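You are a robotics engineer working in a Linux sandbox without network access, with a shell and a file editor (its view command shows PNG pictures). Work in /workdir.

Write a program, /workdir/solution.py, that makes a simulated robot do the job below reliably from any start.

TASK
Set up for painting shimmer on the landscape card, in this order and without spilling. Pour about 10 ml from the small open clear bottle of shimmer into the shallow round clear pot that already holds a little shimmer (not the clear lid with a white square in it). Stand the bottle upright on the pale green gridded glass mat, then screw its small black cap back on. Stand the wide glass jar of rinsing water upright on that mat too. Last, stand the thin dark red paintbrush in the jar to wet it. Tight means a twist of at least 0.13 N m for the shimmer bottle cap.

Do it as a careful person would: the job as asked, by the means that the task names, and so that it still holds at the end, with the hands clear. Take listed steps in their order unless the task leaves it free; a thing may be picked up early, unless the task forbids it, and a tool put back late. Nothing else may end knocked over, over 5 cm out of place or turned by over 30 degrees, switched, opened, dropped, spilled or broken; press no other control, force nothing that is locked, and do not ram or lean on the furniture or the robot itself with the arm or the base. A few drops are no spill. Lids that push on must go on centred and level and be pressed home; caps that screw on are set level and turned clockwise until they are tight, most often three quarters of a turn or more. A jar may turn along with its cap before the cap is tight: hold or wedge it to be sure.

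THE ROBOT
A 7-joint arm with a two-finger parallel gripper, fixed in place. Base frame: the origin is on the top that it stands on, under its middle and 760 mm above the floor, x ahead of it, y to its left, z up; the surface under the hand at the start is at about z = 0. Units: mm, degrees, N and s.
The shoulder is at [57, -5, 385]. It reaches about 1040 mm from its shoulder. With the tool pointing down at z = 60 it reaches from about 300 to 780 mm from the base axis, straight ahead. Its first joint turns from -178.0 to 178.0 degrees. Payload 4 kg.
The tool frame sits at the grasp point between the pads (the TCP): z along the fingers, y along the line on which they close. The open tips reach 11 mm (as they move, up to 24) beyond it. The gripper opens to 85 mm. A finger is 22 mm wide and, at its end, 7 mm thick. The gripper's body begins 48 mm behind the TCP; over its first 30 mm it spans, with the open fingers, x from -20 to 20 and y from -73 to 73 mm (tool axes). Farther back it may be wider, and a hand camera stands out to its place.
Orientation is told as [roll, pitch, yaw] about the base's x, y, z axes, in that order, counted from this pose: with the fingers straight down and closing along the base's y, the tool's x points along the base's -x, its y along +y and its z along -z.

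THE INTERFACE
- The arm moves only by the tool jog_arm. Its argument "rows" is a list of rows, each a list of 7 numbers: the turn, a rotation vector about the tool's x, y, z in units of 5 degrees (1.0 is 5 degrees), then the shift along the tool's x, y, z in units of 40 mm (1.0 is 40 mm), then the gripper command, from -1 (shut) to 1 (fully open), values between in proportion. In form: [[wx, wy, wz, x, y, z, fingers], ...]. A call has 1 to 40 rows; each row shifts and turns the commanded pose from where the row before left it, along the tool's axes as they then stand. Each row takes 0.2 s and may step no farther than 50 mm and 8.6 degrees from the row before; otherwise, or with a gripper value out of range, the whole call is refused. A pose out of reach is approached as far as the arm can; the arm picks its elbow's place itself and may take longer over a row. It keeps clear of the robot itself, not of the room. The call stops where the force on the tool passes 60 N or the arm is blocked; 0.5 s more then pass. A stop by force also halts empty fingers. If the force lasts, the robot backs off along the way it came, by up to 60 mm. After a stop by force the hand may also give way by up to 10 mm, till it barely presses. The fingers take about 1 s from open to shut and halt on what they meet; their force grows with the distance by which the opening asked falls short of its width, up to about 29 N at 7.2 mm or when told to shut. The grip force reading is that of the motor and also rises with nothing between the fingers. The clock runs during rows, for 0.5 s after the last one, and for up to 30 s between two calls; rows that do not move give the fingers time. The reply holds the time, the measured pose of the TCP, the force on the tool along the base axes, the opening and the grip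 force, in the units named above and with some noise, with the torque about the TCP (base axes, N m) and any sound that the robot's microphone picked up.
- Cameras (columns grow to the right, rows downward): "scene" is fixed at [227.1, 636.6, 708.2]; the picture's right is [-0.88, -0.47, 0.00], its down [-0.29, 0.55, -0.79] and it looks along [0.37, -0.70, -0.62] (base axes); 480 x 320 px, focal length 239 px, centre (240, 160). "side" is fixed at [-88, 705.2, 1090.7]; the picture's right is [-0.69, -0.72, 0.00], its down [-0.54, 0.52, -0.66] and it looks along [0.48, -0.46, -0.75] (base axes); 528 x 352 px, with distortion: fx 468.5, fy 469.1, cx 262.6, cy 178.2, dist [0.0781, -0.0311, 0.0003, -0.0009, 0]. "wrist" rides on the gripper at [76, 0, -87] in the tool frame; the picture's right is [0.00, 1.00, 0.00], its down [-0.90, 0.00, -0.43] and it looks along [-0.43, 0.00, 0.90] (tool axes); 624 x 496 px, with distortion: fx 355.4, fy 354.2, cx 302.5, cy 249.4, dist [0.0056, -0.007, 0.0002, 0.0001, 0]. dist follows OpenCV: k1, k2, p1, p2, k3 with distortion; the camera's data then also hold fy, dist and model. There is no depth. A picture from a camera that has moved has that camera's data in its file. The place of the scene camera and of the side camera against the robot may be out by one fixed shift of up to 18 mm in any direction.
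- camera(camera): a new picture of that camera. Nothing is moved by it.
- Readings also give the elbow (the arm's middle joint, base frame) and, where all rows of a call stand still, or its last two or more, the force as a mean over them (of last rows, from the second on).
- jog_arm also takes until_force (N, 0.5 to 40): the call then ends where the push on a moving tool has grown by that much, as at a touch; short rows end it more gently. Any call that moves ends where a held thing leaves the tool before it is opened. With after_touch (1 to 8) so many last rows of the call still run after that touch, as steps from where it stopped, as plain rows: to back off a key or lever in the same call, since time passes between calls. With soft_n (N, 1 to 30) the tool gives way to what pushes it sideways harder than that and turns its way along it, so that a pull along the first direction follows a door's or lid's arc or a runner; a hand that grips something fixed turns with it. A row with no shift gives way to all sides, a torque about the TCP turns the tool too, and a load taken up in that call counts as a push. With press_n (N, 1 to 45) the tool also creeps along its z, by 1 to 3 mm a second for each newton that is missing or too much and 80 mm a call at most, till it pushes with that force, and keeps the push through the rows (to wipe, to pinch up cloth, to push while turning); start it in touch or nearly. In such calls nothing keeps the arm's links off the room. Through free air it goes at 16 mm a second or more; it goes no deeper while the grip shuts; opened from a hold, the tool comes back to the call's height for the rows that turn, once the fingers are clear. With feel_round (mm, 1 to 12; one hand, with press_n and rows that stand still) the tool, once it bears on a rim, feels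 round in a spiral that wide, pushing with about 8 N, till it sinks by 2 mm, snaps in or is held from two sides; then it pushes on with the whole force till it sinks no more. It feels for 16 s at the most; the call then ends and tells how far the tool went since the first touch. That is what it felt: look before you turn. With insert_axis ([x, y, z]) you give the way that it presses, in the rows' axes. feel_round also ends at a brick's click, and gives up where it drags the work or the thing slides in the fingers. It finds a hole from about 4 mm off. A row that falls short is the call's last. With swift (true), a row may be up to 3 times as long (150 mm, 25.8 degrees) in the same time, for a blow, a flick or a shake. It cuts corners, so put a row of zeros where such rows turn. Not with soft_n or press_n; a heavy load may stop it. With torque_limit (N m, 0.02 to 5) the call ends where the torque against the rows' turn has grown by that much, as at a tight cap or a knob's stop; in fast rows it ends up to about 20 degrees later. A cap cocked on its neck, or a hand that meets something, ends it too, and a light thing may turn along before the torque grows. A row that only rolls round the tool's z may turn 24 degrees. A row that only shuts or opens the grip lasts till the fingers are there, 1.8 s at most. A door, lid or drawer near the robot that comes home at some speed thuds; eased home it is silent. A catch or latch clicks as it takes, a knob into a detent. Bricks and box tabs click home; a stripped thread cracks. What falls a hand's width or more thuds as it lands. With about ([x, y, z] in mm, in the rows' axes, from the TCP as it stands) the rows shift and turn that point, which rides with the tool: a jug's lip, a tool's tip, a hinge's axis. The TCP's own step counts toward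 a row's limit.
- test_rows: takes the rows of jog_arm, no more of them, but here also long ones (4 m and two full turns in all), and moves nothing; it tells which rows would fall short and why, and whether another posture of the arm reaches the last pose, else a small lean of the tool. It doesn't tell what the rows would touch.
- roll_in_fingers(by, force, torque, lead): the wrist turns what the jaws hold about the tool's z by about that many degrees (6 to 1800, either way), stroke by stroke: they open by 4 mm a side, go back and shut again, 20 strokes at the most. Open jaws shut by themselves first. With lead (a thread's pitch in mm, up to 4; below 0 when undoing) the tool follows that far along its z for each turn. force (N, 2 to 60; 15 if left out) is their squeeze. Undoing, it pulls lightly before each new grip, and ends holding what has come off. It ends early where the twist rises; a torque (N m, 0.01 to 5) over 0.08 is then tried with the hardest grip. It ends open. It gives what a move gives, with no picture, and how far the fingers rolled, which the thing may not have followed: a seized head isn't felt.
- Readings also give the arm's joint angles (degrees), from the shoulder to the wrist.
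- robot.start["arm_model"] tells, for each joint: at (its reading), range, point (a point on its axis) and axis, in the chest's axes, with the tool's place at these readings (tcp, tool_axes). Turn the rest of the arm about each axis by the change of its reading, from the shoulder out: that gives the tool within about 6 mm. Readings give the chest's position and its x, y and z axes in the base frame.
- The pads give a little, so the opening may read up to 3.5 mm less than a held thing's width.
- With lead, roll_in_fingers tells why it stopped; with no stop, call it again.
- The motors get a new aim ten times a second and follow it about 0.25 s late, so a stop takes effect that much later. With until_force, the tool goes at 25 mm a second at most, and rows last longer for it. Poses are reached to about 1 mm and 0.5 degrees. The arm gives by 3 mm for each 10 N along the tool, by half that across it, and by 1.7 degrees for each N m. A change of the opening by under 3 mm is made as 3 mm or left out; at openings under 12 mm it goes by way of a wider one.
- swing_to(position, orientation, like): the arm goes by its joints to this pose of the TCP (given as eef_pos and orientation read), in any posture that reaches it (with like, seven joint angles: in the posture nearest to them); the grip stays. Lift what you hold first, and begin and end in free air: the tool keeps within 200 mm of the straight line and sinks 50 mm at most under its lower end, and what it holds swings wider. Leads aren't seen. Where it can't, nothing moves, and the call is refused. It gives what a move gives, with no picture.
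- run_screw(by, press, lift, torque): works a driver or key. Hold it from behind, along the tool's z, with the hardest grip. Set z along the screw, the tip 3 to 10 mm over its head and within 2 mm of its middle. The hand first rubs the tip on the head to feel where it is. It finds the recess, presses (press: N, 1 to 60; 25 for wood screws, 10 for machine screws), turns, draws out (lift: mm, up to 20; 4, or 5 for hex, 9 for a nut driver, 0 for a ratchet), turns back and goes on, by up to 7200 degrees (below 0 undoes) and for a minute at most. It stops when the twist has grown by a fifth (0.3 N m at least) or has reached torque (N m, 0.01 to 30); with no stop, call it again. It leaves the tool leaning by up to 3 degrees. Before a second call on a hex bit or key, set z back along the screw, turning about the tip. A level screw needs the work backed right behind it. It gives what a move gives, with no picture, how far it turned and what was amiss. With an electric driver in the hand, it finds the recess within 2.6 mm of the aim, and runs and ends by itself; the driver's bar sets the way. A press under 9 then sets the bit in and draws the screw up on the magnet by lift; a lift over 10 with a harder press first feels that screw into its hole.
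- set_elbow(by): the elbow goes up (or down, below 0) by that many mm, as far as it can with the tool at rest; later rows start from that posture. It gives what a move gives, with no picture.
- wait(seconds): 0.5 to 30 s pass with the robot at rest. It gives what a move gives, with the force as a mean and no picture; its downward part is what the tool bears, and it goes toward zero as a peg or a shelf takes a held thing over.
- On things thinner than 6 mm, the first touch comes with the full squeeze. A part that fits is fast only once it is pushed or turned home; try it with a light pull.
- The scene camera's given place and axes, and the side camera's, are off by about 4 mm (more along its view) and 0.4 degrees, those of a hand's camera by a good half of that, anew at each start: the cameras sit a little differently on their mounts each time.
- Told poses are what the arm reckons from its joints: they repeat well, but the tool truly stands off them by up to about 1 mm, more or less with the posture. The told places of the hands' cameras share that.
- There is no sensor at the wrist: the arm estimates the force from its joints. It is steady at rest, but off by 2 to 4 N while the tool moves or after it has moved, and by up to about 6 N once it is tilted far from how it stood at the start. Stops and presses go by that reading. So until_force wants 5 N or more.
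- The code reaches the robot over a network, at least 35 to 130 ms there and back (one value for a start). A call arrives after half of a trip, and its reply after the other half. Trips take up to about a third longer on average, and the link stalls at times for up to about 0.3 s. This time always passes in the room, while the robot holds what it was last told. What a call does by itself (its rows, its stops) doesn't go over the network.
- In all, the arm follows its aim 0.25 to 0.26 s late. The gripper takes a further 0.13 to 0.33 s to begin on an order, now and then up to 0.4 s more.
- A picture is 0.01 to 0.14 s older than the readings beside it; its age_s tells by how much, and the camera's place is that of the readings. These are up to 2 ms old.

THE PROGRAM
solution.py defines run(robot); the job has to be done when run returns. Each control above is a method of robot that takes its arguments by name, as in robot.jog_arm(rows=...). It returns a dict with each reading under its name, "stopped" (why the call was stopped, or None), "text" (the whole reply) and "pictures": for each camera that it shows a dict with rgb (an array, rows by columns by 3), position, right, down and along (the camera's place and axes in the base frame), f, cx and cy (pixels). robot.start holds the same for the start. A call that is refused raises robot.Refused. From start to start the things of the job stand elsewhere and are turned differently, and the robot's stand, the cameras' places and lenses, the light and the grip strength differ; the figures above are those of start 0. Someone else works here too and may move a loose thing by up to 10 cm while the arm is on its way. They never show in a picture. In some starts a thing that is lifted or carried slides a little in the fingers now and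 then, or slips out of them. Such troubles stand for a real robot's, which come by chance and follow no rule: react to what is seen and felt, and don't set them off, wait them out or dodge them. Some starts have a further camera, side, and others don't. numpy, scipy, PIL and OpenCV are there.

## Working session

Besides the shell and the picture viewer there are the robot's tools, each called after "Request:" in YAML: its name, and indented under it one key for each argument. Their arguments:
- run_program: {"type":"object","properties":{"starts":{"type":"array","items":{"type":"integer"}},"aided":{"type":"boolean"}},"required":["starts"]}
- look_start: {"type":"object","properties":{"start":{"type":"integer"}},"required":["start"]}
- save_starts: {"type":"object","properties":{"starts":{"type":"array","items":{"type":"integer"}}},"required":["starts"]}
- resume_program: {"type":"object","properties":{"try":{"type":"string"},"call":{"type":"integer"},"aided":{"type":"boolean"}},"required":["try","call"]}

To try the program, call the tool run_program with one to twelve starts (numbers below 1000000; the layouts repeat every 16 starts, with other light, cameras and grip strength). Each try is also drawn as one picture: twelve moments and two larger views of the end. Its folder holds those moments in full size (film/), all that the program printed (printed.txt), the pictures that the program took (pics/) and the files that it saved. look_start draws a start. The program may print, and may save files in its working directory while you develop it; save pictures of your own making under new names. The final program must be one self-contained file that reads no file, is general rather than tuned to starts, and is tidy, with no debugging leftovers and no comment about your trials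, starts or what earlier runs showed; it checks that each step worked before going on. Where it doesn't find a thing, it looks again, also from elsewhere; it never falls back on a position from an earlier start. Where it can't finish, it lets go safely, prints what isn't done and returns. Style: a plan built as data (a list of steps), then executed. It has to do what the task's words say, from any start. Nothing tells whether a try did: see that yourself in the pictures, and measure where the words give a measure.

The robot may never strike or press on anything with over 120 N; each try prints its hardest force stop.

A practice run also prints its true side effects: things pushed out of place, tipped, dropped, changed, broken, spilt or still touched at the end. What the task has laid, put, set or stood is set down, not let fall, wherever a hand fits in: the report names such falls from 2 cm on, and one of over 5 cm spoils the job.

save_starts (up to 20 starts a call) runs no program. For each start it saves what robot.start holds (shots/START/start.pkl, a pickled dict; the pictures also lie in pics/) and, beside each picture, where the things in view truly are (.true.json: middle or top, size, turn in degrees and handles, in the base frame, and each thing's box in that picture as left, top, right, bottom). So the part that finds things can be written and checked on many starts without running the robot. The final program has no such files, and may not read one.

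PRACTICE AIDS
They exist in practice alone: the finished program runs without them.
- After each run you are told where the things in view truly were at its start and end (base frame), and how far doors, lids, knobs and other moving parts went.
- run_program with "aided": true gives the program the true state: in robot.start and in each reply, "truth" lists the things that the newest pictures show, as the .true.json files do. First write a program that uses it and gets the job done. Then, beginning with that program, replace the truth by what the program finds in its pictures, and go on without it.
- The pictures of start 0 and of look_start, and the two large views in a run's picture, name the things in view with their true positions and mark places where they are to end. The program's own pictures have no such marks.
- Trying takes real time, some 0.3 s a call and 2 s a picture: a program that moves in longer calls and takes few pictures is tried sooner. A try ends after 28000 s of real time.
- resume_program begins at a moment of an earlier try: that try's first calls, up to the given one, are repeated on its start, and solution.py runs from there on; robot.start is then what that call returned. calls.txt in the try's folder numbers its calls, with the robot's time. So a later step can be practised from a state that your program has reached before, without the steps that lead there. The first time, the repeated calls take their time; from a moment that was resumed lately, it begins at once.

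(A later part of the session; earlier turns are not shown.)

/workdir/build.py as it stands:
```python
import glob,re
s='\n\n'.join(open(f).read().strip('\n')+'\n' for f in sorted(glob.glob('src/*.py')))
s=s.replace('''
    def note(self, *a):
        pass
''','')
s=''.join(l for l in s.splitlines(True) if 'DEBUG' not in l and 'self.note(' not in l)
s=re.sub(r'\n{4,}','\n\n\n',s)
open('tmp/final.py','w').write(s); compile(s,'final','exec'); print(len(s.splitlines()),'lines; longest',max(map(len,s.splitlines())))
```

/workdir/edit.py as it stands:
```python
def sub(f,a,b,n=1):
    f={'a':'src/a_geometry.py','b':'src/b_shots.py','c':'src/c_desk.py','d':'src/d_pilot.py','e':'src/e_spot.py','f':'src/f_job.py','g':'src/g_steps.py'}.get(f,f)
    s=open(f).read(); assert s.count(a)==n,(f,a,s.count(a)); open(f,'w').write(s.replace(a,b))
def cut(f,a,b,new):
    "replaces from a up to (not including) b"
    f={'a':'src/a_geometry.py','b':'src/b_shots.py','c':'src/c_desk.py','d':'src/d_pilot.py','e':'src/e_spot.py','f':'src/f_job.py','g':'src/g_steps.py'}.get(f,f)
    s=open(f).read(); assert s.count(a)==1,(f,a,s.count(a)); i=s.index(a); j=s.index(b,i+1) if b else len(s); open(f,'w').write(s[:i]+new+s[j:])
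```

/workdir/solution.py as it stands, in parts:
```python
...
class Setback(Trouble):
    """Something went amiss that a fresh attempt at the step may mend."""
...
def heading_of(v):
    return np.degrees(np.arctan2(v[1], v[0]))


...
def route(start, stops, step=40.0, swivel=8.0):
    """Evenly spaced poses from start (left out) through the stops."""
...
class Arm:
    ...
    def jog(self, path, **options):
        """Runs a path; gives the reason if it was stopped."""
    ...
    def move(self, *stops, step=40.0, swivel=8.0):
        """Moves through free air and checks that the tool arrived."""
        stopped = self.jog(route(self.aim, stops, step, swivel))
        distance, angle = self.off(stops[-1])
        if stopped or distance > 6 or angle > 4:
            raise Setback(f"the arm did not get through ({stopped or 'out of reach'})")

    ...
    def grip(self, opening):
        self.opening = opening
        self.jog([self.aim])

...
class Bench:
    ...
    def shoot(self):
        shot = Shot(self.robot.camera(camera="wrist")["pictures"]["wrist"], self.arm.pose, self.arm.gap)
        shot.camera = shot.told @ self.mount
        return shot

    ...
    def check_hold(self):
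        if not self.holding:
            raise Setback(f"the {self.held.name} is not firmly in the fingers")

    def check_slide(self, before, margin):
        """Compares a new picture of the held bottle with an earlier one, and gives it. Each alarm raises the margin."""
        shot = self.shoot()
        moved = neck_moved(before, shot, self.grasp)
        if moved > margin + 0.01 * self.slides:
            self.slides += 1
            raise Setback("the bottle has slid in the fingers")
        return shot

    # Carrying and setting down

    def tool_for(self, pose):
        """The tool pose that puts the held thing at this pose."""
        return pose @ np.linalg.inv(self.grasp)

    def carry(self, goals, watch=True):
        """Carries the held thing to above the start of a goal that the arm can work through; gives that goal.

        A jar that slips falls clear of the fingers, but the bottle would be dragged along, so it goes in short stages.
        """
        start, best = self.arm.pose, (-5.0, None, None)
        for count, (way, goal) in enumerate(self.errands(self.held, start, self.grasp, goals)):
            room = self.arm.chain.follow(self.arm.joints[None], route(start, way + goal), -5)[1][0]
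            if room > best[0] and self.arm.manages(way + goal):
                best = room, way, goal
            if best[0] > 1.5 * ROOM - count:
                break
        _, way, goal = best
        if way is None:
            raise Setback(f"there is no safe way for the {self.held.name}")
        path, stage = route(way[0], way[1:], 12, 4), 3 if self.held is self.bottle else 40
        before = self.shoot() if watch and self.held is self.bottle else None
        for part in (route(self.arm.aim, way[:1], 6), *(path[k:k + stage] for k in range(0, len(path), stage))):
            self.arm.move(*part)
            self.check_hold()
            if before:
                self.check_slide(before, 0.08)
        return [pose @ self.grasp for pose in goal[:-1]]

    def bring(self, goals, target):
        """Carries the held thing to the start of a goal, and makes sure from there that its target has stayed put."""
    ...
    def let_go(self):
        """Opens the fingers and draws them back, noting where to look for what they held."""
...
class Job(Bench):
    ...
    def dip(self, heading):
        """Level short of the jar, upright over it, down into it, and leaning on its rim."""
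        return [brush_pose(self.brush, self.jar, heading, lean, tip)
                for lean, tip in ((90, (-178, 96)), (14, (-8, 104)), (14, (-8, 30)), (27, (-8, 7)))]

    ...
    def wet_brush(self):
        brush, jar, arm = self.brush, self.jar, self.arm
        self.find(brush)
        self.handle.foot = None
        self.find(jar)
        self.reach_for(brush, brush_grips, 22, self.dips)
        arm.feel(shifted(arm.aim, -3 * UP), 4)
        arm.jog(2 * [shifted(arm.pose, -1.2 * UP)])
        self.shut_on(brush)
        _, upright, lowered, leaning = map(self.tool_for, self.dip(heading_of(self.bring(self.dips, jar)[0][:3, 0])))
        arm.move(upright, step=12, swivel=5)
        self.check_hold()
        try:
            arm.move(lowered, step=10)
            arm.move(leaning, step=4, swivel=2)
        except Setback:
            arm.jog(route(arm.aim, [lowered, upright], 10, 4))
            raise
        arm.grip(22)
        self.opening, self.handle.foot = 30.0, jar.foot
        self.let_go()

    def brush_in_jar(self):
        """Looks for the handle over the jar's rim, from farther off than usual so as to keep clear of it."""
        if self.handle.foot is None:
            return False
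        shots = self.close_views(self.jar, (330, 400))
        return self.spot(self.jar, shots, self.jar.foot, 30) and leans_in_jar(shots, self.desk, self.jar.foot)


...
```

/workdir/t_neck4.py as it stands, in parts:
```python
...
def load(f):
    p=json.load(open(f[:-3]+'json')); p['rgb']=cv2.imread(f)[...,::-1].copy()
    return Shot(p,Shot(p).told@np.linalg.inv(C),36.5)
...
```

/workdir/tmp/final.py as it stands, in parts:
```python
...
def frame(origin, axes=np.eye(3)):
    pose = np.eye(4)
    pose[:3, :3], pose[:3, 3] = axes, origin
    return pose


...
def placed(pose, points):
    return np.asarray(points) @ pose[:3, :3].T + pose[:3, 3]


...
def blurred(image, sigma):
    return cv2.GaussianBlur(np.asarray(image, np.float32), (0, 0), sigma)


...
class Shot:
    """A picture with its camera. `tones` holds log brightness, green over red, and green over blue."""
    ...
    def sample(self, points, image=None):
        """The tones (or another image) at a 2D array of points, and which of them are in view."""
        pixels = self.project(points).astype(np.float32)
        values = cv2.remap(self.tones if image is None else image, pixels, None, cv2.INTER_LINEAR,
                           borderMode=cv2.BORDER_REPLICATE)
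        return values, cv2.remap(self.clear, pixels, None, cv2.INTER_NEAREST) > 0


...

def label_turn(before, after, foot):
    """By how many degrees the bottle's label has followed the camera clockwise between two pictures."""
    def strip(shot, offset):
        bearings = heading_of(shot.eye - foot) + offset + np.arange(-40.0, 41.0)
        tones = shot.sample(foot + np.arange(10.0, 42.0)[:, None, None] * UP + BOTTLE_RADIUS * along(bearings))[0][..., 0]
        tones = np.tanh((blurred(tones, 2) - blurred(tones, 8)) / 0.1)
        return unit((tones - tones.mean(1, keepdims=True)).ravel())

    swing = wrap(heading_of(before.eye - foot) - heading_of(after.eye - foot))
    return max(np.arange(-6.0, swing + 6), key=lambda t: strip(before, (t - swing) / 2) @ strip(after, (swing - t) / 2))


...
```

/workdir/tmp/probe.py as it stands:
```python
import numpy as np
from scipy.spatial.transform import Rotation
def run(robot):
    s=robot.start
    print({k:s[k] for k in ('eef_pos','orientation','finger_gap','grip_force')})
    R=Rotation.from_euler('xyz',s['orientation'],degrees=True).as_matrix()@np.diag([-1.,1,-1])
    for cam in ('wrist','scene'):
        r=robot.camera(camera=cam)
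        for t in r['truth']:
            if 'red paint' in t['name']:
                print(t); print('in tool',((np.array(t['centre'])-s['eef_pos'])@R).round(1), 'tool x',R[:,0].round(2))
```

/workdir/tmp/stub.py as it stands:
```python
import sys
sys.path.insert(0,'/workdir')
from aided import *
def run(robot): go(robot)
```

View /workdir/tmp/m.png

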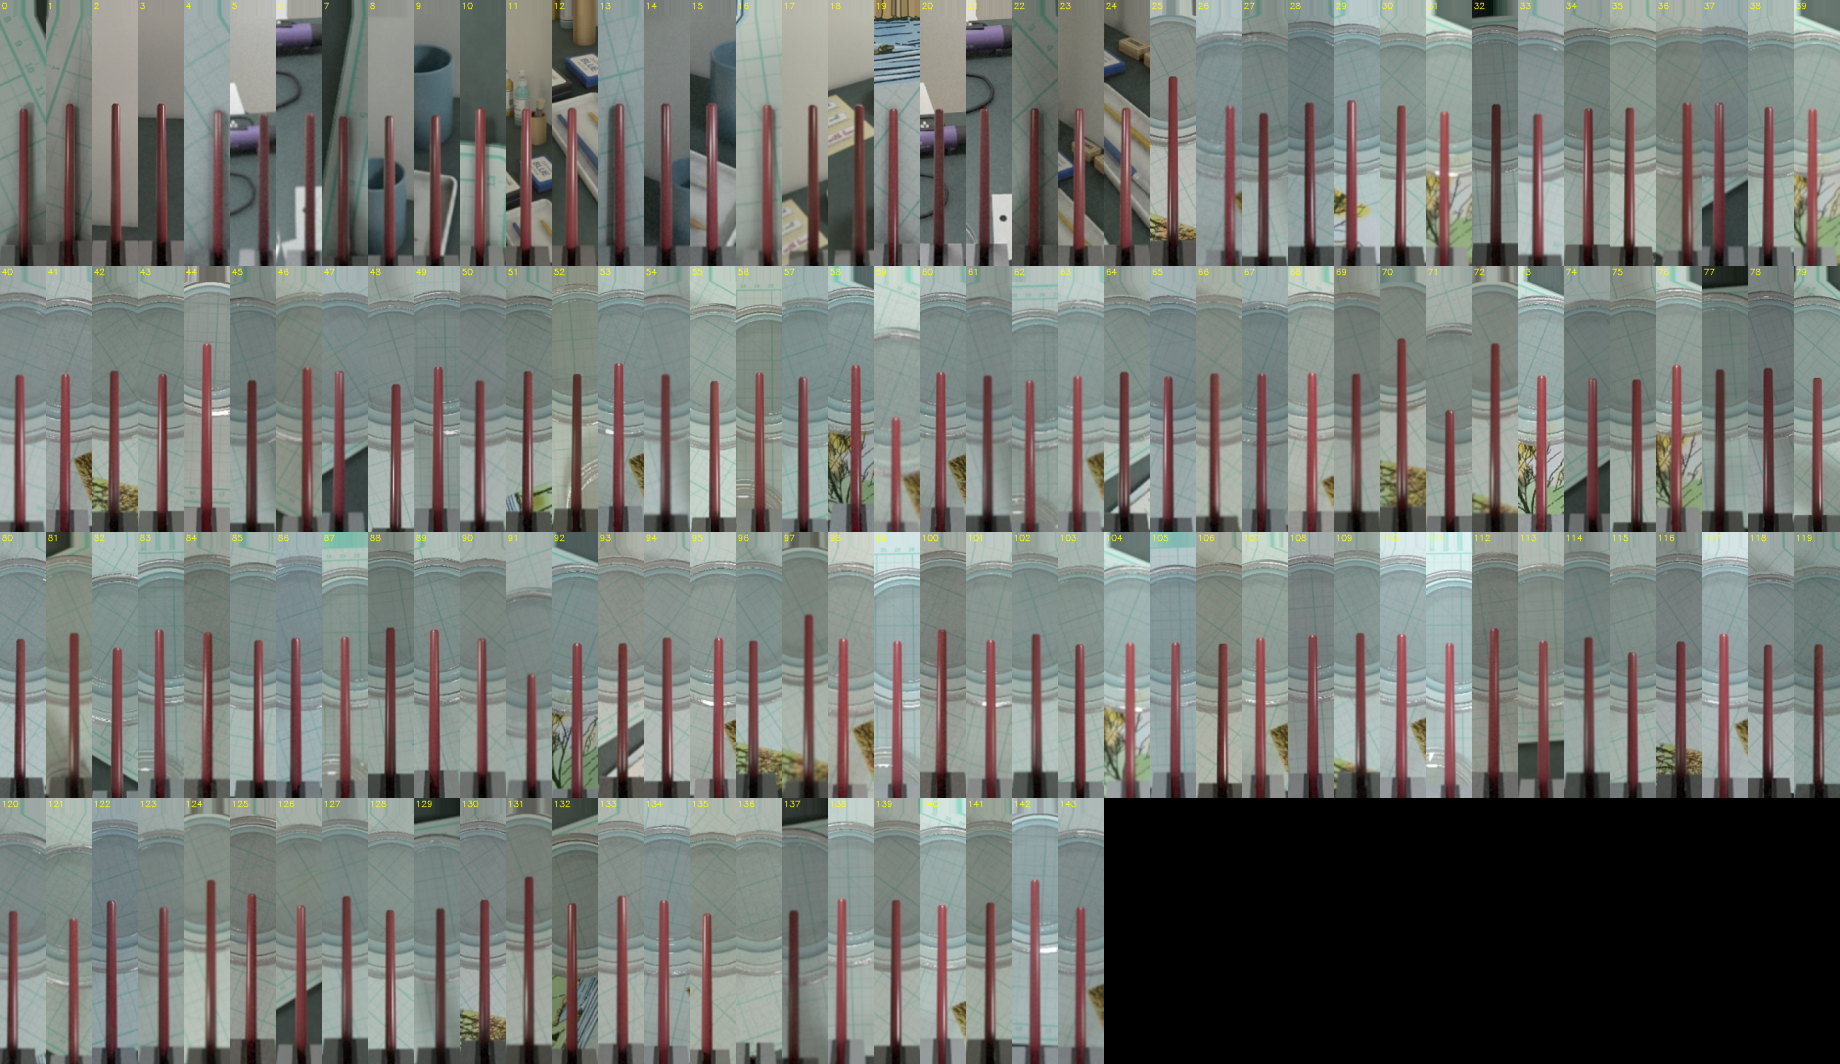

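```bash
cd /workdir && cat edit.py && python - <<'E'
from edit import *
sub('e','''def label_turn(before, after, foot):''','''def handle_end(shot, pose):
    """How far from this pose of the held brush's middle its red handle ends; between the fingers, if none of it shows."""
    runs = placed(np.linalg.inv(pose), shot.tool[:3, 3])[0] + np.arange(3.0, 95.0, 0.5)
    strip = placed(pose, runs[:, None] * [1, 0, 0] + np.arange(-8.0, 8.1)[:, None, None] * [0, 1, 0])
    green, seen = shot.sample(strip, blurred(shot.tones[..., 1], 1.0))
    red = green[4:-4].min(0) < np.maximum(green[0], green[-1]) - 0.25
    return runs[np.cumsum((red - 0.5) * seen.all(0)).argmax()]


def label_turn(before, after, foot):''')
E
cat > t_handle2.py <<'E'
from dev import *
D=pickle.load(open('tmp/handles.pkl','rb')); out=[];lo=[];hi=[]
for k,(png,p,tool,T) in enumerate(D):
    s=Shot(p,tool,4); pose=tool@frame([-29,0,21])
    e=handle_end(s,pose)
    runs=np.arange(15,95,.5)+29
    strip = placed(pose, runs[:, None] * [1, 0, 0] + np.arange(-8.0, 8.1)[:, None, None] * [0, 1, 0])
    g=s.sample(strip,blurred(s.tones[...,1],1.0))[0]; d=np.maximum(g[0],g[-1])-g[4:-4].min(0)
    if (runs<e-3).any(): lo.append((round(float(np.percentile(d[runs<e-3],25)),2),k))
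    hi.append((round(float(np.percentile(d[runs>e+3],90)),2),k))
    out.append(f'{k}:{e-89:.1f}'+('' if T is None else f'({e-89-(T[0]+29):+.1f})'))
print(' '.join(out)); print(sorted(lo)[:8]); print(sorted(hi)[-8:])
E
python t_handle2.py
```

```text
def sub(f,a,b,n=1):
    f={'a':'src/a_geometry.py','b':'src/b_shots.py','c':'src/c_desk.py','d':'src/d_pilot.py','e':'src/e_spot.py','f':'src/f_job.py','g':'src/g_steps.py'}.get(f,f)
    s=open(f).read(); assert s.count(a)==n,(f,a,s.count(a)); open(f,'w').write(s.replace(a,b))
def cut(f,a,b,new):
    "replaces from a up to (not including) b"
    f={'a':'src/a_geometry.py','b':'src/b_shots.py','c':'src/c_desk.py','d':'src/d_pilot.py','e':'src/e_spot.py','f':'src/f_job.py','g':'src/g_steps.py'}.get(f,f)
    s=open(f).read(); assert s.count(a)==1,(f,a,s.count(a)); i=s.index(a); j=s.index(b,i+1) if b else len(s); open(f,'w').write(s[:i]+new+s[j:])
0:1.0(+1.1) 1:2.5(+2.3) 2:2.5(+1.6) 3:2.5(+1.3) 4:0.5(+0.4) 5:-1.0(-0.1) 6:-0.5(+0.5) 7:-1.5(-2.5) 8:-1.5(-2.1) 9:-1.5(-2.4) 10:1.5(+1.4) 11:1.0(+0.2) 12:1.0(+0.0) 13:2.5(+2.6) 14:3.0(+3.3) 15:24.5(+24.8) 16:2.0(+1.7) 17:2.0(+1.8) 18:2.5(+2.2) 19:0.5(+0.6) 20:0.5(+1.2) 21:1.5(+2.1) 22:1.0(+1.3) 23:1.0(+1.0) 24:1.5(+1.1) 25:12.5(+2.5) 26:2.0(+0.3) 27:-0.5(-1.4) 28:3.0(+2.9) 29:4.0(+2.5) 30:2.0(-0.1) 31:0.0(+0.6) 32:2.5(+1.2) 33:-1.0(-0.9) 34:1.0(+0.4) 35:1.5(-0.1) 36:3.0(+1.8) 37:3.5(+1.2) 38:1.5(+0.3) 39:1.0(+0.9) 40:1.0(-0.6) 41:1.0(+0.6) 42:2.5(+1.6) 43:1.5(+0.3) 44:12.0(+0.7) 45:-1.0(-2.6) 46:3.5(+1.9) 47:2.5(+1.2) 48:-2.5(-2.9) 49:4.0(+0.7) 50:-1.0(-0.5) 51:2.5(+1.0) 52:1.0 53:5.0 54:1.0 55:-1.0 56:1.5(-0.5) 57:-0.0(-0.7) 58:4.5(+4.4) 59:-14.0(-2.3) 60:2.0(+3.7) 61:0.5(-0.1) 62:-1.0(-1.8) 63:0.5(-1.2) 64:2.0(+0.5) 65:0.5(-0.5) 66:1.5(+0.8) 67:1.5(+1.5) 68:1.5(+1.6) 69:1.0(+0.7) 70:14.0(+3.1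) 71:-11.5(-0.4) 72:12.0(+0.4) 73:0.5(-0.4) 74:-0.0 75:-0.5 76:4.5 77:2.5 78:3.5 79:-0.0 80:1.5 81:3.5 82:-1.5 83:5.0 84:4.0 85:1.0(+0.4) 86:2.0(+2.2) 87:2.5 88:5.5 89:5.0 90:2.0 91:-11.0 92:-0.0 93:0.0 94:2.0 95:2.0 96:1.0 97:10.0 98:1.5 99:1.0 100:5.0 101:1.5 102:3.5 103:-0.5 104:0.5 105:0.5 106:0.0 107:2.0 108:3.0 109:3.5 110:3.5 111:-0.0(-0.4) 112:5.5(+4.5) 113:1.0(+0.5) 114:2.0(+3.8) 115:-3.0(-0.8) 116:0.5(+2.0) 117:3.5(+1.8) 118:-0.5(-2.2) 119:-0.5(-0.8) 120:-0.5(-0.7) 121:-3.0(-3.9) 122:3.0(+2.1) 123:1.0(-0.5) 124:10.5(-0.7) 125:5.5(+3.3) 126:1.5(+0.8) 127:4.5(+4.0) 128:0.0(-0.6) 129:0.0(-1.5) 130:3.5(+3.0) 131:11.5(-0.1) 132:2.5 133:5.0 134:3.0 135:-1.5 136:-57.0 137:-0.5 138:4.0 139:3.5 140:1.5 141:2.5 142:10.5 143:1.0
[(0.34, 15), (0.55, 14), (0.63, 8), (0.63, 54), (0.63, 61), (0.64, 131), (0.64, 137), (0.65, 17)]
[(0.21, 21), (0.23, 6), (0.27, 1), (0.28, 19), (0.28, 22), (0.31, 0), (0.32, 24), (0.34, 12)]
```

```bash
cd /workdir && python - <<'E'
from edit import *
sub('e','np.maximum(green[0], green[-1]) - 0.25','(green[0] + green[-1]) / 2 - 0.33')
sub('t_handle2.py','np.maximum(g[0],g[-1])','(g[0]+g[-1])/2')
sub('t_handle2.py',"print(' '.join(out));","print([o for o in out if '(' in o and abs(float(o.split('(')[1][:-1]))>3.5], [o for o in out if abs(float(o.split(':')[1].split('(')[0]))>6]);")
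E
python t_handle2.py
```

```text
['58:4.0(+3.9)', '60:2.0(+3.7)', '112:5.5(+4.5)', '114:2.0(+3.8)', '121:-3.5(-4.4)', '127:4.5(+4.0)'] ['25:12.5(+2.5)', '44:12.0(+0.7)', '59:-14.5(-2.8)', '70:13.5(+2.6)', '71:-12.0(-0.9)', '72:12.0(+0.4)', '91:-11.0', '97:10.0', '124:10.0(-1.2)', '131:11.5(-0.1)', '136:-57.0', '142:10.5']
[(0.55, 14), (0.6, 24), (0.61, 54), (0.61, 137), (0.63, 61), (0.63, 131), (0.64, 8), (0.64, 17)]
[(0.15, 21), (0.15, 22), (0.17, 15), (0.17, 19), (0.18, 0), (0.19, 1), (0.2, 24), (0.31, 12)]
```

```bash
cd /workdir && python - <<'E'
from edit import *
sub('f','''    # Carrying and setting down
''','''    def follow_brush(self):
        """By how much a picture shows the held brush to have slid, handle first; corrects the grasp to suit."""
        slide = handle_end(self.shoot(), self.arm.pose @ self.grasp) - self.brush.length / 2
        self.note("brush", slide)
        slide *= abs(slide) > 8
        self.grasp = self.grasp @ frame([slide, 0, 0])
        return slide

    # Carrying and setting down
''')
sub('f','''                self.check_slide(before, 0.08)
''','''                self.check_slide(before, 0.08)
            if watch and self.held is self.brush and self.follow_brush():
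                raise Setback("the brush has slid in the fingers")
''')
cut('g','''        _, upright, lowered, leaning = map(''','''    def brush_in_jar''','''        dip = self.dip(heading_of(self.bring(self.dips, jar)[0][:3, 0]))
        try:
            self.lower_brush(*dip[1:])
        finally:
            self.handle.foot = None if self.holding else jar.foot
        self.opening = 30.0
        self.let_go()

    def lower_brush(self, upright, lowered, leaning):
        """Stands the held brush in the jar. If it has slid bristles first it is in already, so it just goes on down."""
        arm = self.arm
        arm.move(self.tool_for(upright), step=12, swivel=5)
        self.check_hold()
        if self.follow_brush() > 0:
            raise Setback("the brush has slid in the fingers")
        try:
            arm.move(self.tool_for(lowered), step=10)
            arm.move(self.tool_for(leaning), step=4, swivel=2)
        except Setback:
            arm.jog(route(arm.aim, [self.tool_for(lowered), self.tool_for(upright)], 10, 4))
            raise
        arm.grip(22)

''')
E
python build.py; cp tmp/stub.py solution.py; for s in 400051 400085; do echo $s; tail -75 runs/059_start$s/calls.txt | awk '{printf "%s:%s:%s ", $1,$2,substr($4,1,3)}'; echo; done
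```

```text
1780 lines; longest 126
400051
364:472.8:tes 365:477.6:jog 366:477.7:cam 367:507.7:tes 368:510.1:jog 369:510.1:cam 370:510.9:jog 371:511.9:jog 372:513.7:jog 373:515.5:jog 374:518.8:tes 375:520.9:jog 376:529.5:jog 377:530.5:jog 378:535.8:jog 379:537.2:jog 380:539.0:jog 381:539.7:jog 382:539.8:tes 383:541.6:jog 384:541.6:cam 385:545.7:jog 386:554.5:swi 387:554.5:tes 388:556.3:jog 389:556.3:cam 390:556.5:tes 391:558.3:jog 392:558.4:cam 393:559.0:tes 394:562.4:jog 395:562.4:cam 396:564.2:jog 397:565.3:jog 398:566.9:jog 399:568.2:jog 400:569.2:jog 401:571.0:jog 402:571.4:tes 403:572.8:jog 404:574.4:wai 405:575.8:jog 406:577.5:jog 407:579.3:jog 408:579.4:tes 409:582.5:jog 410:582.6:cam 411:583.2:tes 412:586.6:jog 413:586.6:cam 414:588.5:jog 415:589.4:jog 416:591.0:jog 417:592.4:jog 418:593.3:jog 419:595.3:jog 420:595.8:tes 421:597.1:jog 422:605.7:jog 423:608.2:jog 424:609.0:jog 425:609.1:cam 426:612.9:jog 427:615.1:jog 428:617.7:jog 429:618.8:jog 430:620.0:jog 431:621.8:jog 432:623.3:jog 433:623.4:tes 434:626.9:jog 435:626.9:cam 436:627.0:tes 437:630.4:jog 438:630.5:cam 
400085
260:435.2:tes 261:437.8:jog 262:437.9:cam 263:438.8:jog 264:439.8:jog 265:441.7:jog 266:443.6:jog 267:444.0:tes 268:446.3:jog 269:452.3:jog 270:456.4:jog 271:457.6:jog 272:459.4:jog 273:460.3:jog 274:460.6:tes 275:466.4:jog 276:466.5:cam 277:468.2:jog 278:474.6:swi 279:474.7:tes 280:477.4:jog 281:477.5:cam 282:477.8:tes 283:480.5:jog 284:480.6:cam 285:482.8:jog 286:493.4:swi 287:493.6:tes 288:495.3:jog 289:495.5:cam 290:497.3:jog 291:498.4:jog 292:500.2:jog 293:501.6:jog 294:502.6:jog 295:504.2:jog 296:505.9:wai 297:507.3:jog 298:509.1:jog 299:511.0:jog 300:511.1:tes 301:516.4:jog 302:516.5:cam 303:516.8:tes 304:518.2:jog 305:518.4:cam 306:519.3:tes 307:525.0:jog 308:525.1:cam 309:527.3:jog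 310:528.5:jog 311:530.1:jog 312:531.4:jog 313:532.4:jog 314:533.9:jog 315:534.4:tes 316:534.7:tes 317:536.1:jog 318:544.8:jog 319:550.2:jog 320:551.0:jog 321:551.2:cam 322:555.1:jog 323:557.3:jog 324:559.9:jog 325:561.2:jog 326:562.6:jog 327:564.4:jog 328:566.1:jog 329:566.2:tes 330:570.9:jog 331:571.0:cam 332:571.2:tes 333:573.7:jog 334:573.9:cam 
```

Request:
run_program:
  starts: [400068,400051,400085,15012]
  aided: true

```text
start 400068: the program ran to its end; ended at 561 s after 359 calls; force stops 0; side effects: none; picture: runs/062_start400068/film.png
truly, at the start (base frame, mm): shimmer bottle middle [578.0, 170.0, 37.0], turned 7.0 degrees; clear shimmer pot middle [379.0, 509.0, 15.0], turned -153.0 degrees; glass craft mat middle [290.0, 467.0, 3.0], turned -90.0 degrees; rinsing jar middle [574.0, 527.0, 37.0], turned -142.0 degrees; fine red paintbrush middle [317.0, 598.0, 7.0], turned 176.0 degrees; shimmer bottle cap middle [30.0, 350.0, 7.0], turned -90.0 degrees; landscape card middle [298.0, 412.0, 7.0], turned -136.0 degrees; cloud stencil pack middle [272.0, 226.0, 4.0], turned -81.0 degrees; red rubber stamp strip middle [277.0, 206.0, 2.0], turned -99.0 degrees
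truly, at the end (base frame, mm): shimmer bottle middle [427.0, 432.0, 42.0], turned -76.0 degrees; clear shimmer pot middle [379.0, 509.0, 15.0], turned -153.0 degrees; glass craft mat middle [290.0, 467.0, 3.0], turned -90.0 degrees; rinsing jar middle [222.0, 493.0, 42.0], turned -142.0 degrees; fine red paintbrush middle [246.0, 487.0, 78.0], turned 164.0 degrees; landscape card middle [298.0, 412.0, 7.0], turned -136.0 degrees; shimmer bottle cap middle [427.0, 432.0, 75.0], turned 146.0 degrees; cloud stencil pack middle [272.0, 226.0, 4.0], turned -81.0 degrees; red rubber stamp strip middle [277.0, 206.0, 2.0], turned -99.0 degrees; ochre pastel lid middle [351.0, 727.0, 12.0], turned -4.0 degrees; ochre pastel pan middle [351.0, 727.0, 7.0], turned -4.0 degrees; empty cellophane sleeve middle [242.0, 799.0, 1.0], its own corners [[169.0, 824.0, 0.0], [190.0, 742.0, 1.0], [316.0, 774.0, 2.0], [295.0, 856.0, 2.0]], 100% lying open
survey #32 42s; pour #226 283s; stand_bottle #226 0s; seat_cap #252 43s; screw_cap #292 68s; stand_jar #320 307s; wet_brush #358 40s

start 400051: the program ran to its end; ended at 658 s after 378 calls; force stops 0; side effects: none; picture: runs/062_start400051/film.png
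truly, at the start (base frame, mm): shimmer bottle middle [489.0, 568.0, 37.0], turned 20.0 degrees; clear shimmer pot middle [508.0, 458.0, 15.0], turned 103.0 degrees; glass craft mat middle [383.0, 340.0, 3.0], turned 0.0 degrees; rinsing jar middle [306.0, 740.0, 37.0], turned 71.0 degrees; fine red paintbrush middle [292.0, 410.0, 7.0], turned -85.0 degrees; ochre pastel lid middle [123.0, 401.0, 12.0], turned 86.0 degrees; peach pastel lid middle [117.0, 492.0, 12.0], turned 103.0 degrees; ochre pastel pan middle [123.0, 401.0, 7.0], turned 86.0 degrees; peach pastel pan middle [117.0, 492.0, 7.0], turned 103.0 degrees; blue paintbrush middle [130.0, 573.0, 9.0], turned 0.0 degrees; white brush tray middle [130.0, 595.0, 7.0], turned 0.0 degrees; yellow paintbrush middle [130.0, 610.0, 8.0], turned 0.0 degrees; sealed leaf stamp pack middle [160.0, 758.0, 390.0], turned 0.0 degrees; empty cellophane sleeve middle [51.0, 292.0, 1.0], its own corners [[26.0, 219.0, 0.0], [108.0, 239.0, 1.0], [76.0, 365.0, 2.0], [-6.0, 345.0, 2.0]], 100% lying open; blank card middle [-75.0, 440.0, 0.0], turned 88.0 degrees; black ink pad lid middle [-50.0, 585.0, 14.0], turned 3.0 degrees
truly, at the end (base frame, mm): shimmer bottle middle [522.0, 273.0, 42.0], turned -179.0 degrees; clear shimmer pot middle [508.0, 458.0, 15.0], turned 103.0 degrees; glass craft mat middle [383.0, 340.0, 3.0], turned 0.0 degrees; rinsing jar middle [355.0, 273.0, 42.0], turned -8.0 degrees; fine red paintbrush middle [339.0, 292.0, 78.0], turned -46.0 degrees; shimmer bottle cap middle [522.0, 273.0, 75.0], turned -168.0 degrees; landscape card middle [438.0, 348.0, 7.0], turned -46.0 degrees; cloud stencil pack middle [624.0, 322.0, 4.0], turned 9.0 degrees; red rubber stamp strip middle [644.0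, 327.0, 2.0], turned -9.0 degrees; clear pot lid middle [633.0, 485.0, 5.0], turned -134.0 degrees; small glaze swatch middle [636.0, 484.0, 3.0], turned 28.0 degrees; ochre pastel lid middle [123.0, 401.0, 12.0], turned 86.0 degrees; ochre pastel pan middle [123.0, 401.0, 7.0], turned 86.0 degrees; white mixing cup middle [415.0, 575.0, 20.0], turned 0.0 degrees
survey #34 45s; pour #130 138s; Setback: the bottle has slid in the fingers.; Setback: the bottle has slid in the fingers.; stand_bottle #229 136s; seat_cap #252 30s; screw_cap #292 74s; Setback: the arm did not get through (stopped in row 6: the held thing left the tool; the commanded pose is no; stand_jar #345 334s; wet_brush #378 36s

start 400085: the program ran to its end; ended at 591 s after 357 calls; force stops 0; side effects: none; picture: runs/062_start400085/film.png
truly, at the start (base frame, mm): shimmer bottle middle [619.0, 683.0, 37.0], turned -116.0 degrees; clear shimmer pot middle [190.0, 441.0, 15.0], turned -158.0 degrees; glass craft mat middle [283.0, 390.0, 3.0], turned 0.0 degrees; rinsing jar middle [209.0, 777.0, 37.0], turned -61.0 degrees; fine red paintbrush middle [235.0, 261.0, 7.0], turned -147.0 degrees; landscape card middle [338.0, 398.0, 7.0], turned -46.0 degrees; cloud stencil pack middle [524.0, 372.0, 4.0], turned 9.0 degrees; red rubber stamp strip middle [544.0, 377.0, 2.0], turned -9.0 degrees; clear pot lid middle [533.0, 535.0, 5.0], turned -134.0 degrees; small glaze swatch middle [536.0, 534.0, 3.0], turned 28.0 degrees; white mixing cup middle [315.0, 625.0, 20.0], turned 0.0 degrees; shimmer bottle cap middle [400.0, 130.0, 7.0], turned 0.0 degrees
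truly, at the end (base frame, mm): shimmer bottle middle [264.0, 485.0, 42.0], turned 154.0 degrees; clear shimmer pot middle [190.0, 441.0, 15.0], turned -158.0 degrees; glass craft mat middle [283.0, 390.0, 3.0], turned 0.0 degrees; rinsing jar middle [148.0, 521.0, 42.0], turned -65.0 degrees; fine red paintbrush middle [123.0, 527.0, 78.0], turned -11.0 degrees; shimmer bottle cap middle [264.0, 485.0, 75.0], turned -132.0 degrees; ochre pastel lid middle [23.0, 451.0, 12.0], turned 86.0 degrees; ochre pastel pan middle [23.0, 451.0, 7.0], turned 86.0 degrees; peach pastel lid middle [17.0, 542.0, 12.0], turned 103.0 degrees; peach pastel pan middle [17.0, 542.0, 7.0], turned 103.0 degrees; empty cellophane sleeve middle [-49.0, 342.0, 1.0], its own corners [[-74.0, 269.0, 0.0], [8.0, 289.0, 1.0], [-24.0, 415.0, 2.0], [-106.0, 395.0, 2.0]], 100% lying open; blue paintbrush middle [30.0, 623.0, 9.0], turned 0.0 degrees; white brush tray middle [30.0, 645.0, 7.0], turned 0.0 degrees; yellow paintbrush middle [30.0, 660.0, 8.0], turned 0.0 degrees; landscape card middle [338.0, 398.0, 7.0], turned -46.0 degrees; white mixing cup middle [315.0, 625.0, 20.0], turned 0.0 degrees
survey #32 43s; pour #225 312s; stand_bottle #225 0s; seat_cap #247 39s; screw_cap #289 73s; stand_jar #319 44s; wet_brush #357 48s

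start 15012: the program ran to its end; ended at 594 s after 379 calls; force stops 0; side effects: none; picture: runs/062_start15012/film.png
truly, at the start (base frame, mm): shimmer bottle middle [578.0, 170.0, 37.0], turned 7.0 degrees; clear shimmer pot middle [379.0, 509.0, 15.0], turned -153.0 degrees; glass craft mat middle [290.0, 467.0, 3.0], turned -90.0 degrees; rinsing jar middle [574.0, 527.0, 37.0], turned -142.0 degrees; fine red paintbrush middle [317.0, 598.0, 7.0], turned 176.0 degrees; small glaze swatch middle [434.0, 214.0, 3.0], turned -62.0 degrees; clear pot lid middle [435.0, 217.0, 5.0], turned 136.0 degrees; cloud stencil pack middle [272.0, 226.0, 4.0], turned -81.0 degrees; red rubber stamp strip middle [277.0, 206.0, 2.0], turned -99.0 degrees; bead jar lid middle [675.0, 230.0, 44.0], turned -90.0 degrees; landscape card middle [298.0, 412.0, 7.0], turned -136.0 degrees; white mixing cup middle [525.0, 435.0, 20.0], turned -90.0 degrees; bead jar middle [675.0, 230.0, 23.0], turned -90.0 degrees; purple heat tool plug middle [738.0, 65.0, 110.0], turned -90.0 degrees; small bead dish middle [665.0, 320.0, 12.0], turned -90.0 degrees; navy card middle [190.0, 30.0, 0.0], turned -4.0 degrees
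truly, at the end (base frame, mm): shimmer bottle middle [426.0, 434.0, 42.0], turned -119.0 degrees; clear shimmer pot middle [379.0, 509.0, 15.0], turned -153.0 degrees; glass craft mat middle [290.0, 467.0, 3.0], turned -90.0 degrees; rinsing jar middle [222.0, 492.0, 42.0], turned -141.0 degrees; fine red paintbrush middle [246.0, 486.0, 78.0], turned 161.0 degrees; landscape card middle [298.0, 412.0, 7.0], turned -136.0 degrees; shimmer bottle cap middle [426.0, 434.0, 75.0], turned 102.0 degrees; cloud stencil pack middle [272.0, 226.0, 4.0], turned -81.0 degrees; red rubber stamp strip middle [277.0, 206.0, 2.0], turned -99.0 degrees; ochre pastel lid middle [351.0, 727.0, 12.0], turned -4.0 degrees; ochre pastel pan middle [351.0, 727.0, 7.0], turned -4.0 degrees; empty cellophane sleeve middle [242.0, 799.0, 1.0], its own corners [[169.0, 824.0, 0.0], [190.0, 742.0, 1.0], [316.0, 774.0, 2.0], [295.0, 856.0, 2.0]], 100% lying open
survey #32 44s; pour #232 298s; stand_bottle #232 0s; seat_cap #254 34s; screw_cap #294 64s; stand_jar #322 297s; Setback: the red paintbrush is not firmly in the fingers.; wet_brush #379 57s
```

```bash
cd /workdir && awk '/wet_brush/{f=1} f' runs/062_start15012/log.txt | cut -c1-230 | sed -n 1,62p; grep -h "NOTE brush" runs/062*/log.txt | tr '\n' ' '
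```

```text
#325 camera wrist wet_brush/paintbrush:close_views
  SPOT paintbrush 30 ok  [ 1.1 -0. ]
  PLAN red paintbrush 1 s
#326 jog_arm  8 t 509.5 [263.9, 341.0, 251.5] [0.1, -5.6, 12.7] F [-2.7, -1.8, 2.3] M [0.24, -0.24, -0.15] gap 84.9 0.0 q [17, 71, -103, 112, -108, -97, -118]
#327 swing_to  0 t 518.6 [236.2, 337.0, 249.9] [-0.1, -0.2, 175.9] F [-5.1, -1.5, 0.4] M [0.05, -0.7, -0.1] gap 84.9 0.2 q [25, 32, -53, 111, 31, 53, -98]
#329 jog_arm  10 t 521.5 [347.0, 595.9, 117.3] [0.0, 0.1, 175.9] F [-2.8, -1.2, 2.6] M [0.13, -0.28, 0.02] gap 84.9 0.0 q [51, 70, -40, 51, 40, 70, -87]
#330 camera wrist wet_brush:reach_for
  SPOT paintbrush 8 ok  [-1.  -0.5]
#331 jog_arm  1 t 523.5 [347.1, 595.9, 116.9] [0.0, 0.1, 175.9] F [-2.6, -1.0, 2.6] M [0.08, -0.25, 0.02] gap 22.1 0.0 q [51, 70, -40, 51, 40, 70, -87] mean force: [-2.56, -0.98, 2.6]
#332 jog_arm  2 t 524.5 [345.5, 595.7, 57.1] [0.0, 0.1, 175.9] F [-1.8, -2.7, 2.6] M [0.46, -0.37, -0.05] gap 22.1 0.1 q [51, 75, -38, 52, 41, 64, -88]
#333 jog_arm {'until_force': 10} 6 t 526.3 [345.3, 595.3, 31.5] [0.0, 0.1, 175.9] F [-4.8, -1.9, 1.0] M [0.16, -0.75, -0.08] gap 22.1 0.1 q [52, 77, -37, 51, 42, 62, -88]
#334 jog_arm {'until_force': 6} 3 t 527.7 [345.1, 595.2, 28.8] [0.0, 0.1, 175.9] F [-4.0, -1.1, 3.8] M [0.07, -0.65, -0.02] gap 22.1 0.0 q [51, 78, -38, 51, 43, 62, -88] stopped in row 3: the force on the tool changed by as much a
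#335 jog_arm  2 t 528.7 [345.1, 595.3, 28.7] [0.0, 0.1, 175.9] F [-4.1, -1.6, 5.3] M [0.06, -0.64, -0.02] gap 22.1 0.0 q [51, 78, -38, 51, 43, 62, -88]
#336 jog_arm  1 t 530.3 [345.3, 595.1, 28.6] [0.1, 0.0, 176.4] F [-4.1, -3.6, 4.5] M [0.34, -0.54, -0.05] gap 0.0 31.9 q [51, 78, -38, 51, 43, 63, -88] mean force: [-3.63, -3.14, 4.57]
Setback: the red paintbrush is not firmly in the fingers.
#337 wait {'seconds': 1} 0 t 532.0 [345.3, 595.1, 28.6] [0.1, 0.0, 176.4] F [-4.2, -3.7, 4.6] M [0.35, -0.56, -0.06] gap 0.0 32.1 q [51, 78, -38, 51, 43, 63, -88] mean force: [-4.19, -3.65, 4.52]
#338 jog_arm  1 t 533.1 [345.3, 595.7, 28.9] [0.0, 0.1, 176.4] F [-3.4, -0.6, 1.2] M [0.26, -0.56, -0.06] gap 22.1 0.1 q [51, 78, -38, 51, 43, 62, -88] mean force: [-3.95, -1.56, 2.73]
#339 jog_arm  6 t 535.0 [344.8, 595.7, 113.4] [0.0, 0.1, 176.4] F [-3.5, 0.2, 1.4] M [0.02, -0.54, -0.14] gap 22.1 0.1 q [51, 70, -39, 51, 40, 69, -86]
#340 jog_arm  1 t 537.0 [344.8, 595.6, 112.9] [0.1, 0.0, 176.4] F [-3.6, 0.2, 1.4] M [0.03, -0.54, -0.14] gap 85.1 0.1 q [51, 70, -39, 51, 40, 69, -86] mean force: [-3.55, 0.19, 1.39]
#342 jog_arm  8 t 540.0 [219.7, 576.2, 130.7] [-0.1, 30.6, -167.7] F [-3.0, 0.8, -0.1] M [-0.03, -0.4, -0.17] gap 85.1 0.1 q [77, 56, -22, 85, 65, 55, -123]
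#343 camera wrist wet_brush/paintbrush:close_views
  SPOT paintbrush 30 MISS  [ 93.  -10.1]
  SPOT paintbrush 130.0 ok  [-0.9 -1.4]
#345 jog_arm  5 t 542.1 [125.7, 586.1, 130.3] [0.0, 30.8, -167.8] F [-3.4, -1.8, 0.7] M [0.38, -0.47, 0.07] gap 85.1 0.0 q [86, 58, -24, 81, 62, 62, -128]
#346 camera wrist wet_brush/paintbrush:close_views
  SPOT paintbrush 30 ok  [-0.8 -0.6]
  PLAN red paintbrush 1 s
#348 jog_arm  8 t 545.5 [251.4, 604.9, 116.2] [0.1, 0.0, 175.7] F [-2.9, -2.6, 2.0] M [0.44, -0.58, -0.01] gap 85.1 0.0 q [58, 66, -37, 60, 38, 65, -97]
#349 camera wrist wet_brush:reach_for
  SPOT paintbrush 8 ok  [-1.4 -1.2]
#350 jog_arm  1 t 548.2 [251.8, 604.1, 117.2] [0.0, 0.0, 175.7] F [-4.7, 0.4, 0.6] M [0.02, -0.83, -0.05] gap 22.3 0.1 q [57, 66, -37, 60, 38, 65, -97] mean force: [-3.05, -2.48, 1.98]
#351 jog_arm  2 t 549.2 [250.8, 604.5, 56.4] [0.1, 0.0, 175.7] F [-4.2, 0.2, -0.4] M [0.03, -0.64, -0.02] gap 22.3 0.0 q [58, 72, -36, 60, 41, 60, -99]
#352 jog_arm {'until_force': 10} 5 t 550.8 [250.1, 603.5, 31.5] [0.1, 0.0, 176.2] F [-1.6, -0.9, 3.8] M [0.09, -0.27, 0.05] gap 22.3 0.1 q [58, 74, -35, 60, 41, 57, -99]
#353 jog_arm {'until_force': 6} 3 t 552.4 [250.3, 604.2, 28.9] [0.0, 0.0, 176.2] F [-2.5, -3.1, 2.7] M [0.42, -0.35, 0.03] gap 22.3 0.1 q [58, 74, -35, 60, 41, 57, -98] stopped in row 3: the force on the tool changed by as much as
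#354 jog_arm  2 t 553.4 [250.3, 604.3, 28.8] [0.0, 0.0, 176.2] F [-2.8, -3.7, 4.6] M [0.4, -0.37, 0.05] gap 22.3 0.5 q [58, 74, -35, 60, 41, 57, -98]
#355 jog_arm  1 t 555.2 [250.5, 604.8, 28.7] [0.0, 0.0, 176.2] F [-3.0, -2.7, 7.1] M [0.28, -0.47, 0.04] gap 4.4 37.6 q [58, 74, -35, 60, 41, 57, -98] mean force: [-3.01, -3.23, 6.02]
#358 jog_arm  4 t 557.5 [250.7, 604.1, 45.5] [0.1, 0.0, 176.2] F [-0.6, 1.0, 0.0] M [-0.17, -0.1, -0.15] gap 4.4 38.2 q [58, 72, -35, 60, 40, 58, -98]
#359 camera wrist wet_brush:follow_brush
  HELD red paintbrush [ 1.  -1.1  0.3] 1 0.1
  NOTE brush 0.38
#360 jog_arm  24 t 563.0 [164.6, 511.7, 122.3] [-0.1, 0.1, 162.1] F [-3.4, 0.1, 0.8] M [0.06, -0.41, 0.04] gap 4.4 37.9 q [59, 54, -34, 89, 37, 48, -125]
#361 camera wrist wet_brush:follow_brush
  HELD red paintbrush [ 0.7 -0.6  1.1] 1 0.1
  NOTE brush 0.38
#362 jog_arm  1 t 563.9 [164.4, 511.5, 121.8] [0.0, 0.0, 162.0] F [-3.7, -0.8, 1.0] M [0.2, -0.49, 0.03] gap 4.4 38.2 q [59, 54, -34, 89, 37, 48, -125]
#363 camera wrist wet_brush:bring
  HELD red paintbrush [ 0.8 -0.9  0.6] 1 0.0
  NOTE bring rinsing jar 1.09
#364 jog_arm  16 t 567.9 [220.5, 493.4, 228.3] [0.5, 75.8, 162.1] F [-6.0, 0.4, -3.4] M [-0.09, -0.73, 0.1] gap 4.4 38.2 q [101, 69, -2, 70, 59, 99, -145]
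#365 camera wrist wet_brush:follow_brush
  HELD red paintbrush [ 1.  -0.2  0.5] 75 75.8
  NOTE brush 0.38
#366 jog_arm  8 t 570.2 [221.4, 492.6, 154.0] [0.6, 75.8, 162.7] F [-7.2, 1.5, -2.3] M [-0.09, -0.5, -0.05] gap 4.4 38.7 q [101, 77, -2, 66, 59, 96, -149]
#367 jog_arm  10 t 572.8 [247.0, 484.5, 126.6] [-0.2, 62.9, 161.7] F [-6.6, 0.3, -1.6] M [-0.14, -0.71, 0.15] gap 4.4 37.9 q [94, 71, -6, 75, 59, 84, -151]
#368 jog_arm  1 t 574.0 [247.0, 484.5, 126.6] [-0.2, 62.9, 161.7] F [-6.3, -0.2, -2.4] M [-0.15, -0.76, 0.19] gap 22.1 0.0 q [94, 71, -6, 75, 59, 84, -151] mean force: [-6.42, -0.12, -2.27]
#369 jog_arm  1 t 575.2 [247.0, 484.5, 126.5] [-0.2, 62.9, 161.7] F [-6.3, -0.3, -2.4] M [-0.15, -0.76, 0.19] gap 29.9 0.1 q [94, 71, -6, 75, 59, 84, -151] mean force: [-6.35, -0.23, -2.4]
#370 jog_arm  6 t 577.0 [174.7, 507.6, 164.4] [-0.3, 62.8, 161.7] F [-4.5, 1.0, -2.8] M [-0.12, -0.86, -0.06] gap 29.9 0.2 q [100, 70, -7, 67, 54, 93, -147]
#371 jog_arm  1 t 578.8 [175.1, 507.8, 165.2] [-0.3, 62.9, 161.7] F [-5.5, 0.8, -2.3] M [-0.08, -0.81, -0.06] gap 84.9 0.0 q [100, 70, -7, 67, 54, 93, -147] mean force: [-5.23, 0.81, -2.62]
#373 jog_arm  15 t 582.5 [258.6, 404.0, 253.9] [0.0, -25.1, 112.2] F [-4.3, -1.7, 2.8] M [0.09, -0.61, -0.34] gap 84.9 0.1 q [15, 32, -48, 114, 5, 29, -126]
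#374 camera wrist wet_brush:close_views
#375 jog_arm  4 t 584.1 [186.0, 459.0, 279.3] [0.0, -25.0, 112.2] F [-2.8, -2.0, 1.8] M [0.24, -0.5, -0.3] gap 84.9 0.0 q [31, 28, -43, 111, 3, 29, -138]
#376 swing_to  0 t 592.0 [364.7, 365.0, 279.6] [0.2, -25.5, 12.5] F [-3.6, -1.3, 0.8] M [0.3, -0.48, -0.03] gap 84.9 0.1 q [51, 22, -14, 112, -136, -38, -85]
  NOTE brush 0.38   NOTE brush 0.38   NOTE brush 0.38   NOTE brush 0.39   NOTE brush 0.39   NOTE brush -0.61   NOTE brush 0.05   NOTE brush 0.05   NOTE brush -0.45   NOTE brush 0.16   NOTE brush 0.66   NOTE brush 0.66   NOTE brush 0.16 
```

```bash
cd /workdir && cp tmp/probe.py solution.py
```

```text
(no output)
```

Request:
resume_program:
  try: "runs/059_start400068"
  call: 333
  aided: true

```text
start 400068: the program ran to its end; ended at 501 s after 2 calls; force stops 0; side effects: glass mat is still touched; picture: runs/063_start400068/film.png
truly, at the start (base frame, mm): shimmer bottle middle [578.0, 170.0, 37.0], turned 7.0 degrees; clear shimmer pot middle [379.0, 509.0, 15.0], turned -153.0 degrees; glass craft mat middle [290.0, 467.0, 3.0], turned -90.0 degrees; rinsing jar middle [574.0, 527.0, 37.0], turned -142.0 degrees; fine red paintbrush middle [317.0, 598.0, 7.0], turned 176.0 degrees; shimmer bottle cap middle [30.0, 350.0, 7.0], turned -90.0 degrees; landscape card middle [298.0, 412.0, 7.0], turned -136.0 degrees; cloud stencil pack middle [272.0, 226.0, 4.0], turned -81.0 degrees; red rubber stamp strip middle [277.0, 206.0, 2.0], turned -99.0 degrees
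truly, at the end (base frame, mm): shimmer bottle middle [427.0, 431.0, 42.0], turned -76.0 degrees; clear shimmer pot middle [379.0, 509.0, 15.0], turned -153.0 degrees; glass craft mat middle [290.0, 467.0, 3.0], turned -90.0 degrees; rinsing jar middle [221.0, 493.0, 42.0], turned -142.0 degrees; fine red paintbrush middle [263.0, 604.0, 7.0], turned 176.0 degrees; ochre pastel lid middle [351.0, 727.0, 12.0], turned -4.0 degrees; ochre pastel pan middle [351.0, 727.0, 7.0], turned -4.0 degrees; peach pastel lid middle [442.0, 733.0, 12.0], turned 13.0 degrees; peach pastel pan middle [442.0, 733.0, 7.0], turned 13.0 degrees; shimmer bottle cap middle [427.0, 431.0, 75.0], turned 146.0 degrees; landscape card middle [298.0, 412.0, 7.0], turned -136.0 degrees; blue paintbrush middle [523.0, 720.0, 9.0], turned -90.0 degrees; empty cellophane sleeve middle [242.0, 799.0, 1.0], its own corners [[169.0, 824.0, 0.0], [190.0, 742.0, 1.0], [316.0, 774.0, 2.0], [295.0, 856.0, 2.0]], 100% lying open; white brush tray middle [545.0, 720.0, 7.0], turned -90.0 degrees; white mixing cup middle [525.0, 435.0, 20.0], turned -90.0 degrees; yellow paintbrush middle [560.0, 720.0, 8.0], turned -90.0 degrees
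{'eef_pos': [346.6, 595.9, 28.9], 'orientation': [0.1, -0.1, 176.2], 'finger_gap': 21.5, 'grip_force': 0.1}
{'name': 'fine red paintbrush', 'centre': [263.0, 604.0, 7.0], 'size': [178.0, 5.0, 5.0], 'yaw': 176.0, 'tilt': 0, 'foot_top_z': [4.0, 11.0]}
in tool [-83.9  -2.6  22. ] tool x [ 1.   -0.07 -0.  ]
{'name': 'fine red paintbrush', 'centre': [263.0, 604.0, 7.0], 'size': [178.0, 5.0, 5.0], 'yaw': 176.0, 'tilt': 0, 'foot_top_z': [4.0, 11.0]}
in tool [-83.9  -2.6  22. ] tool x [ 1.   -0.07 -0.  ]
```

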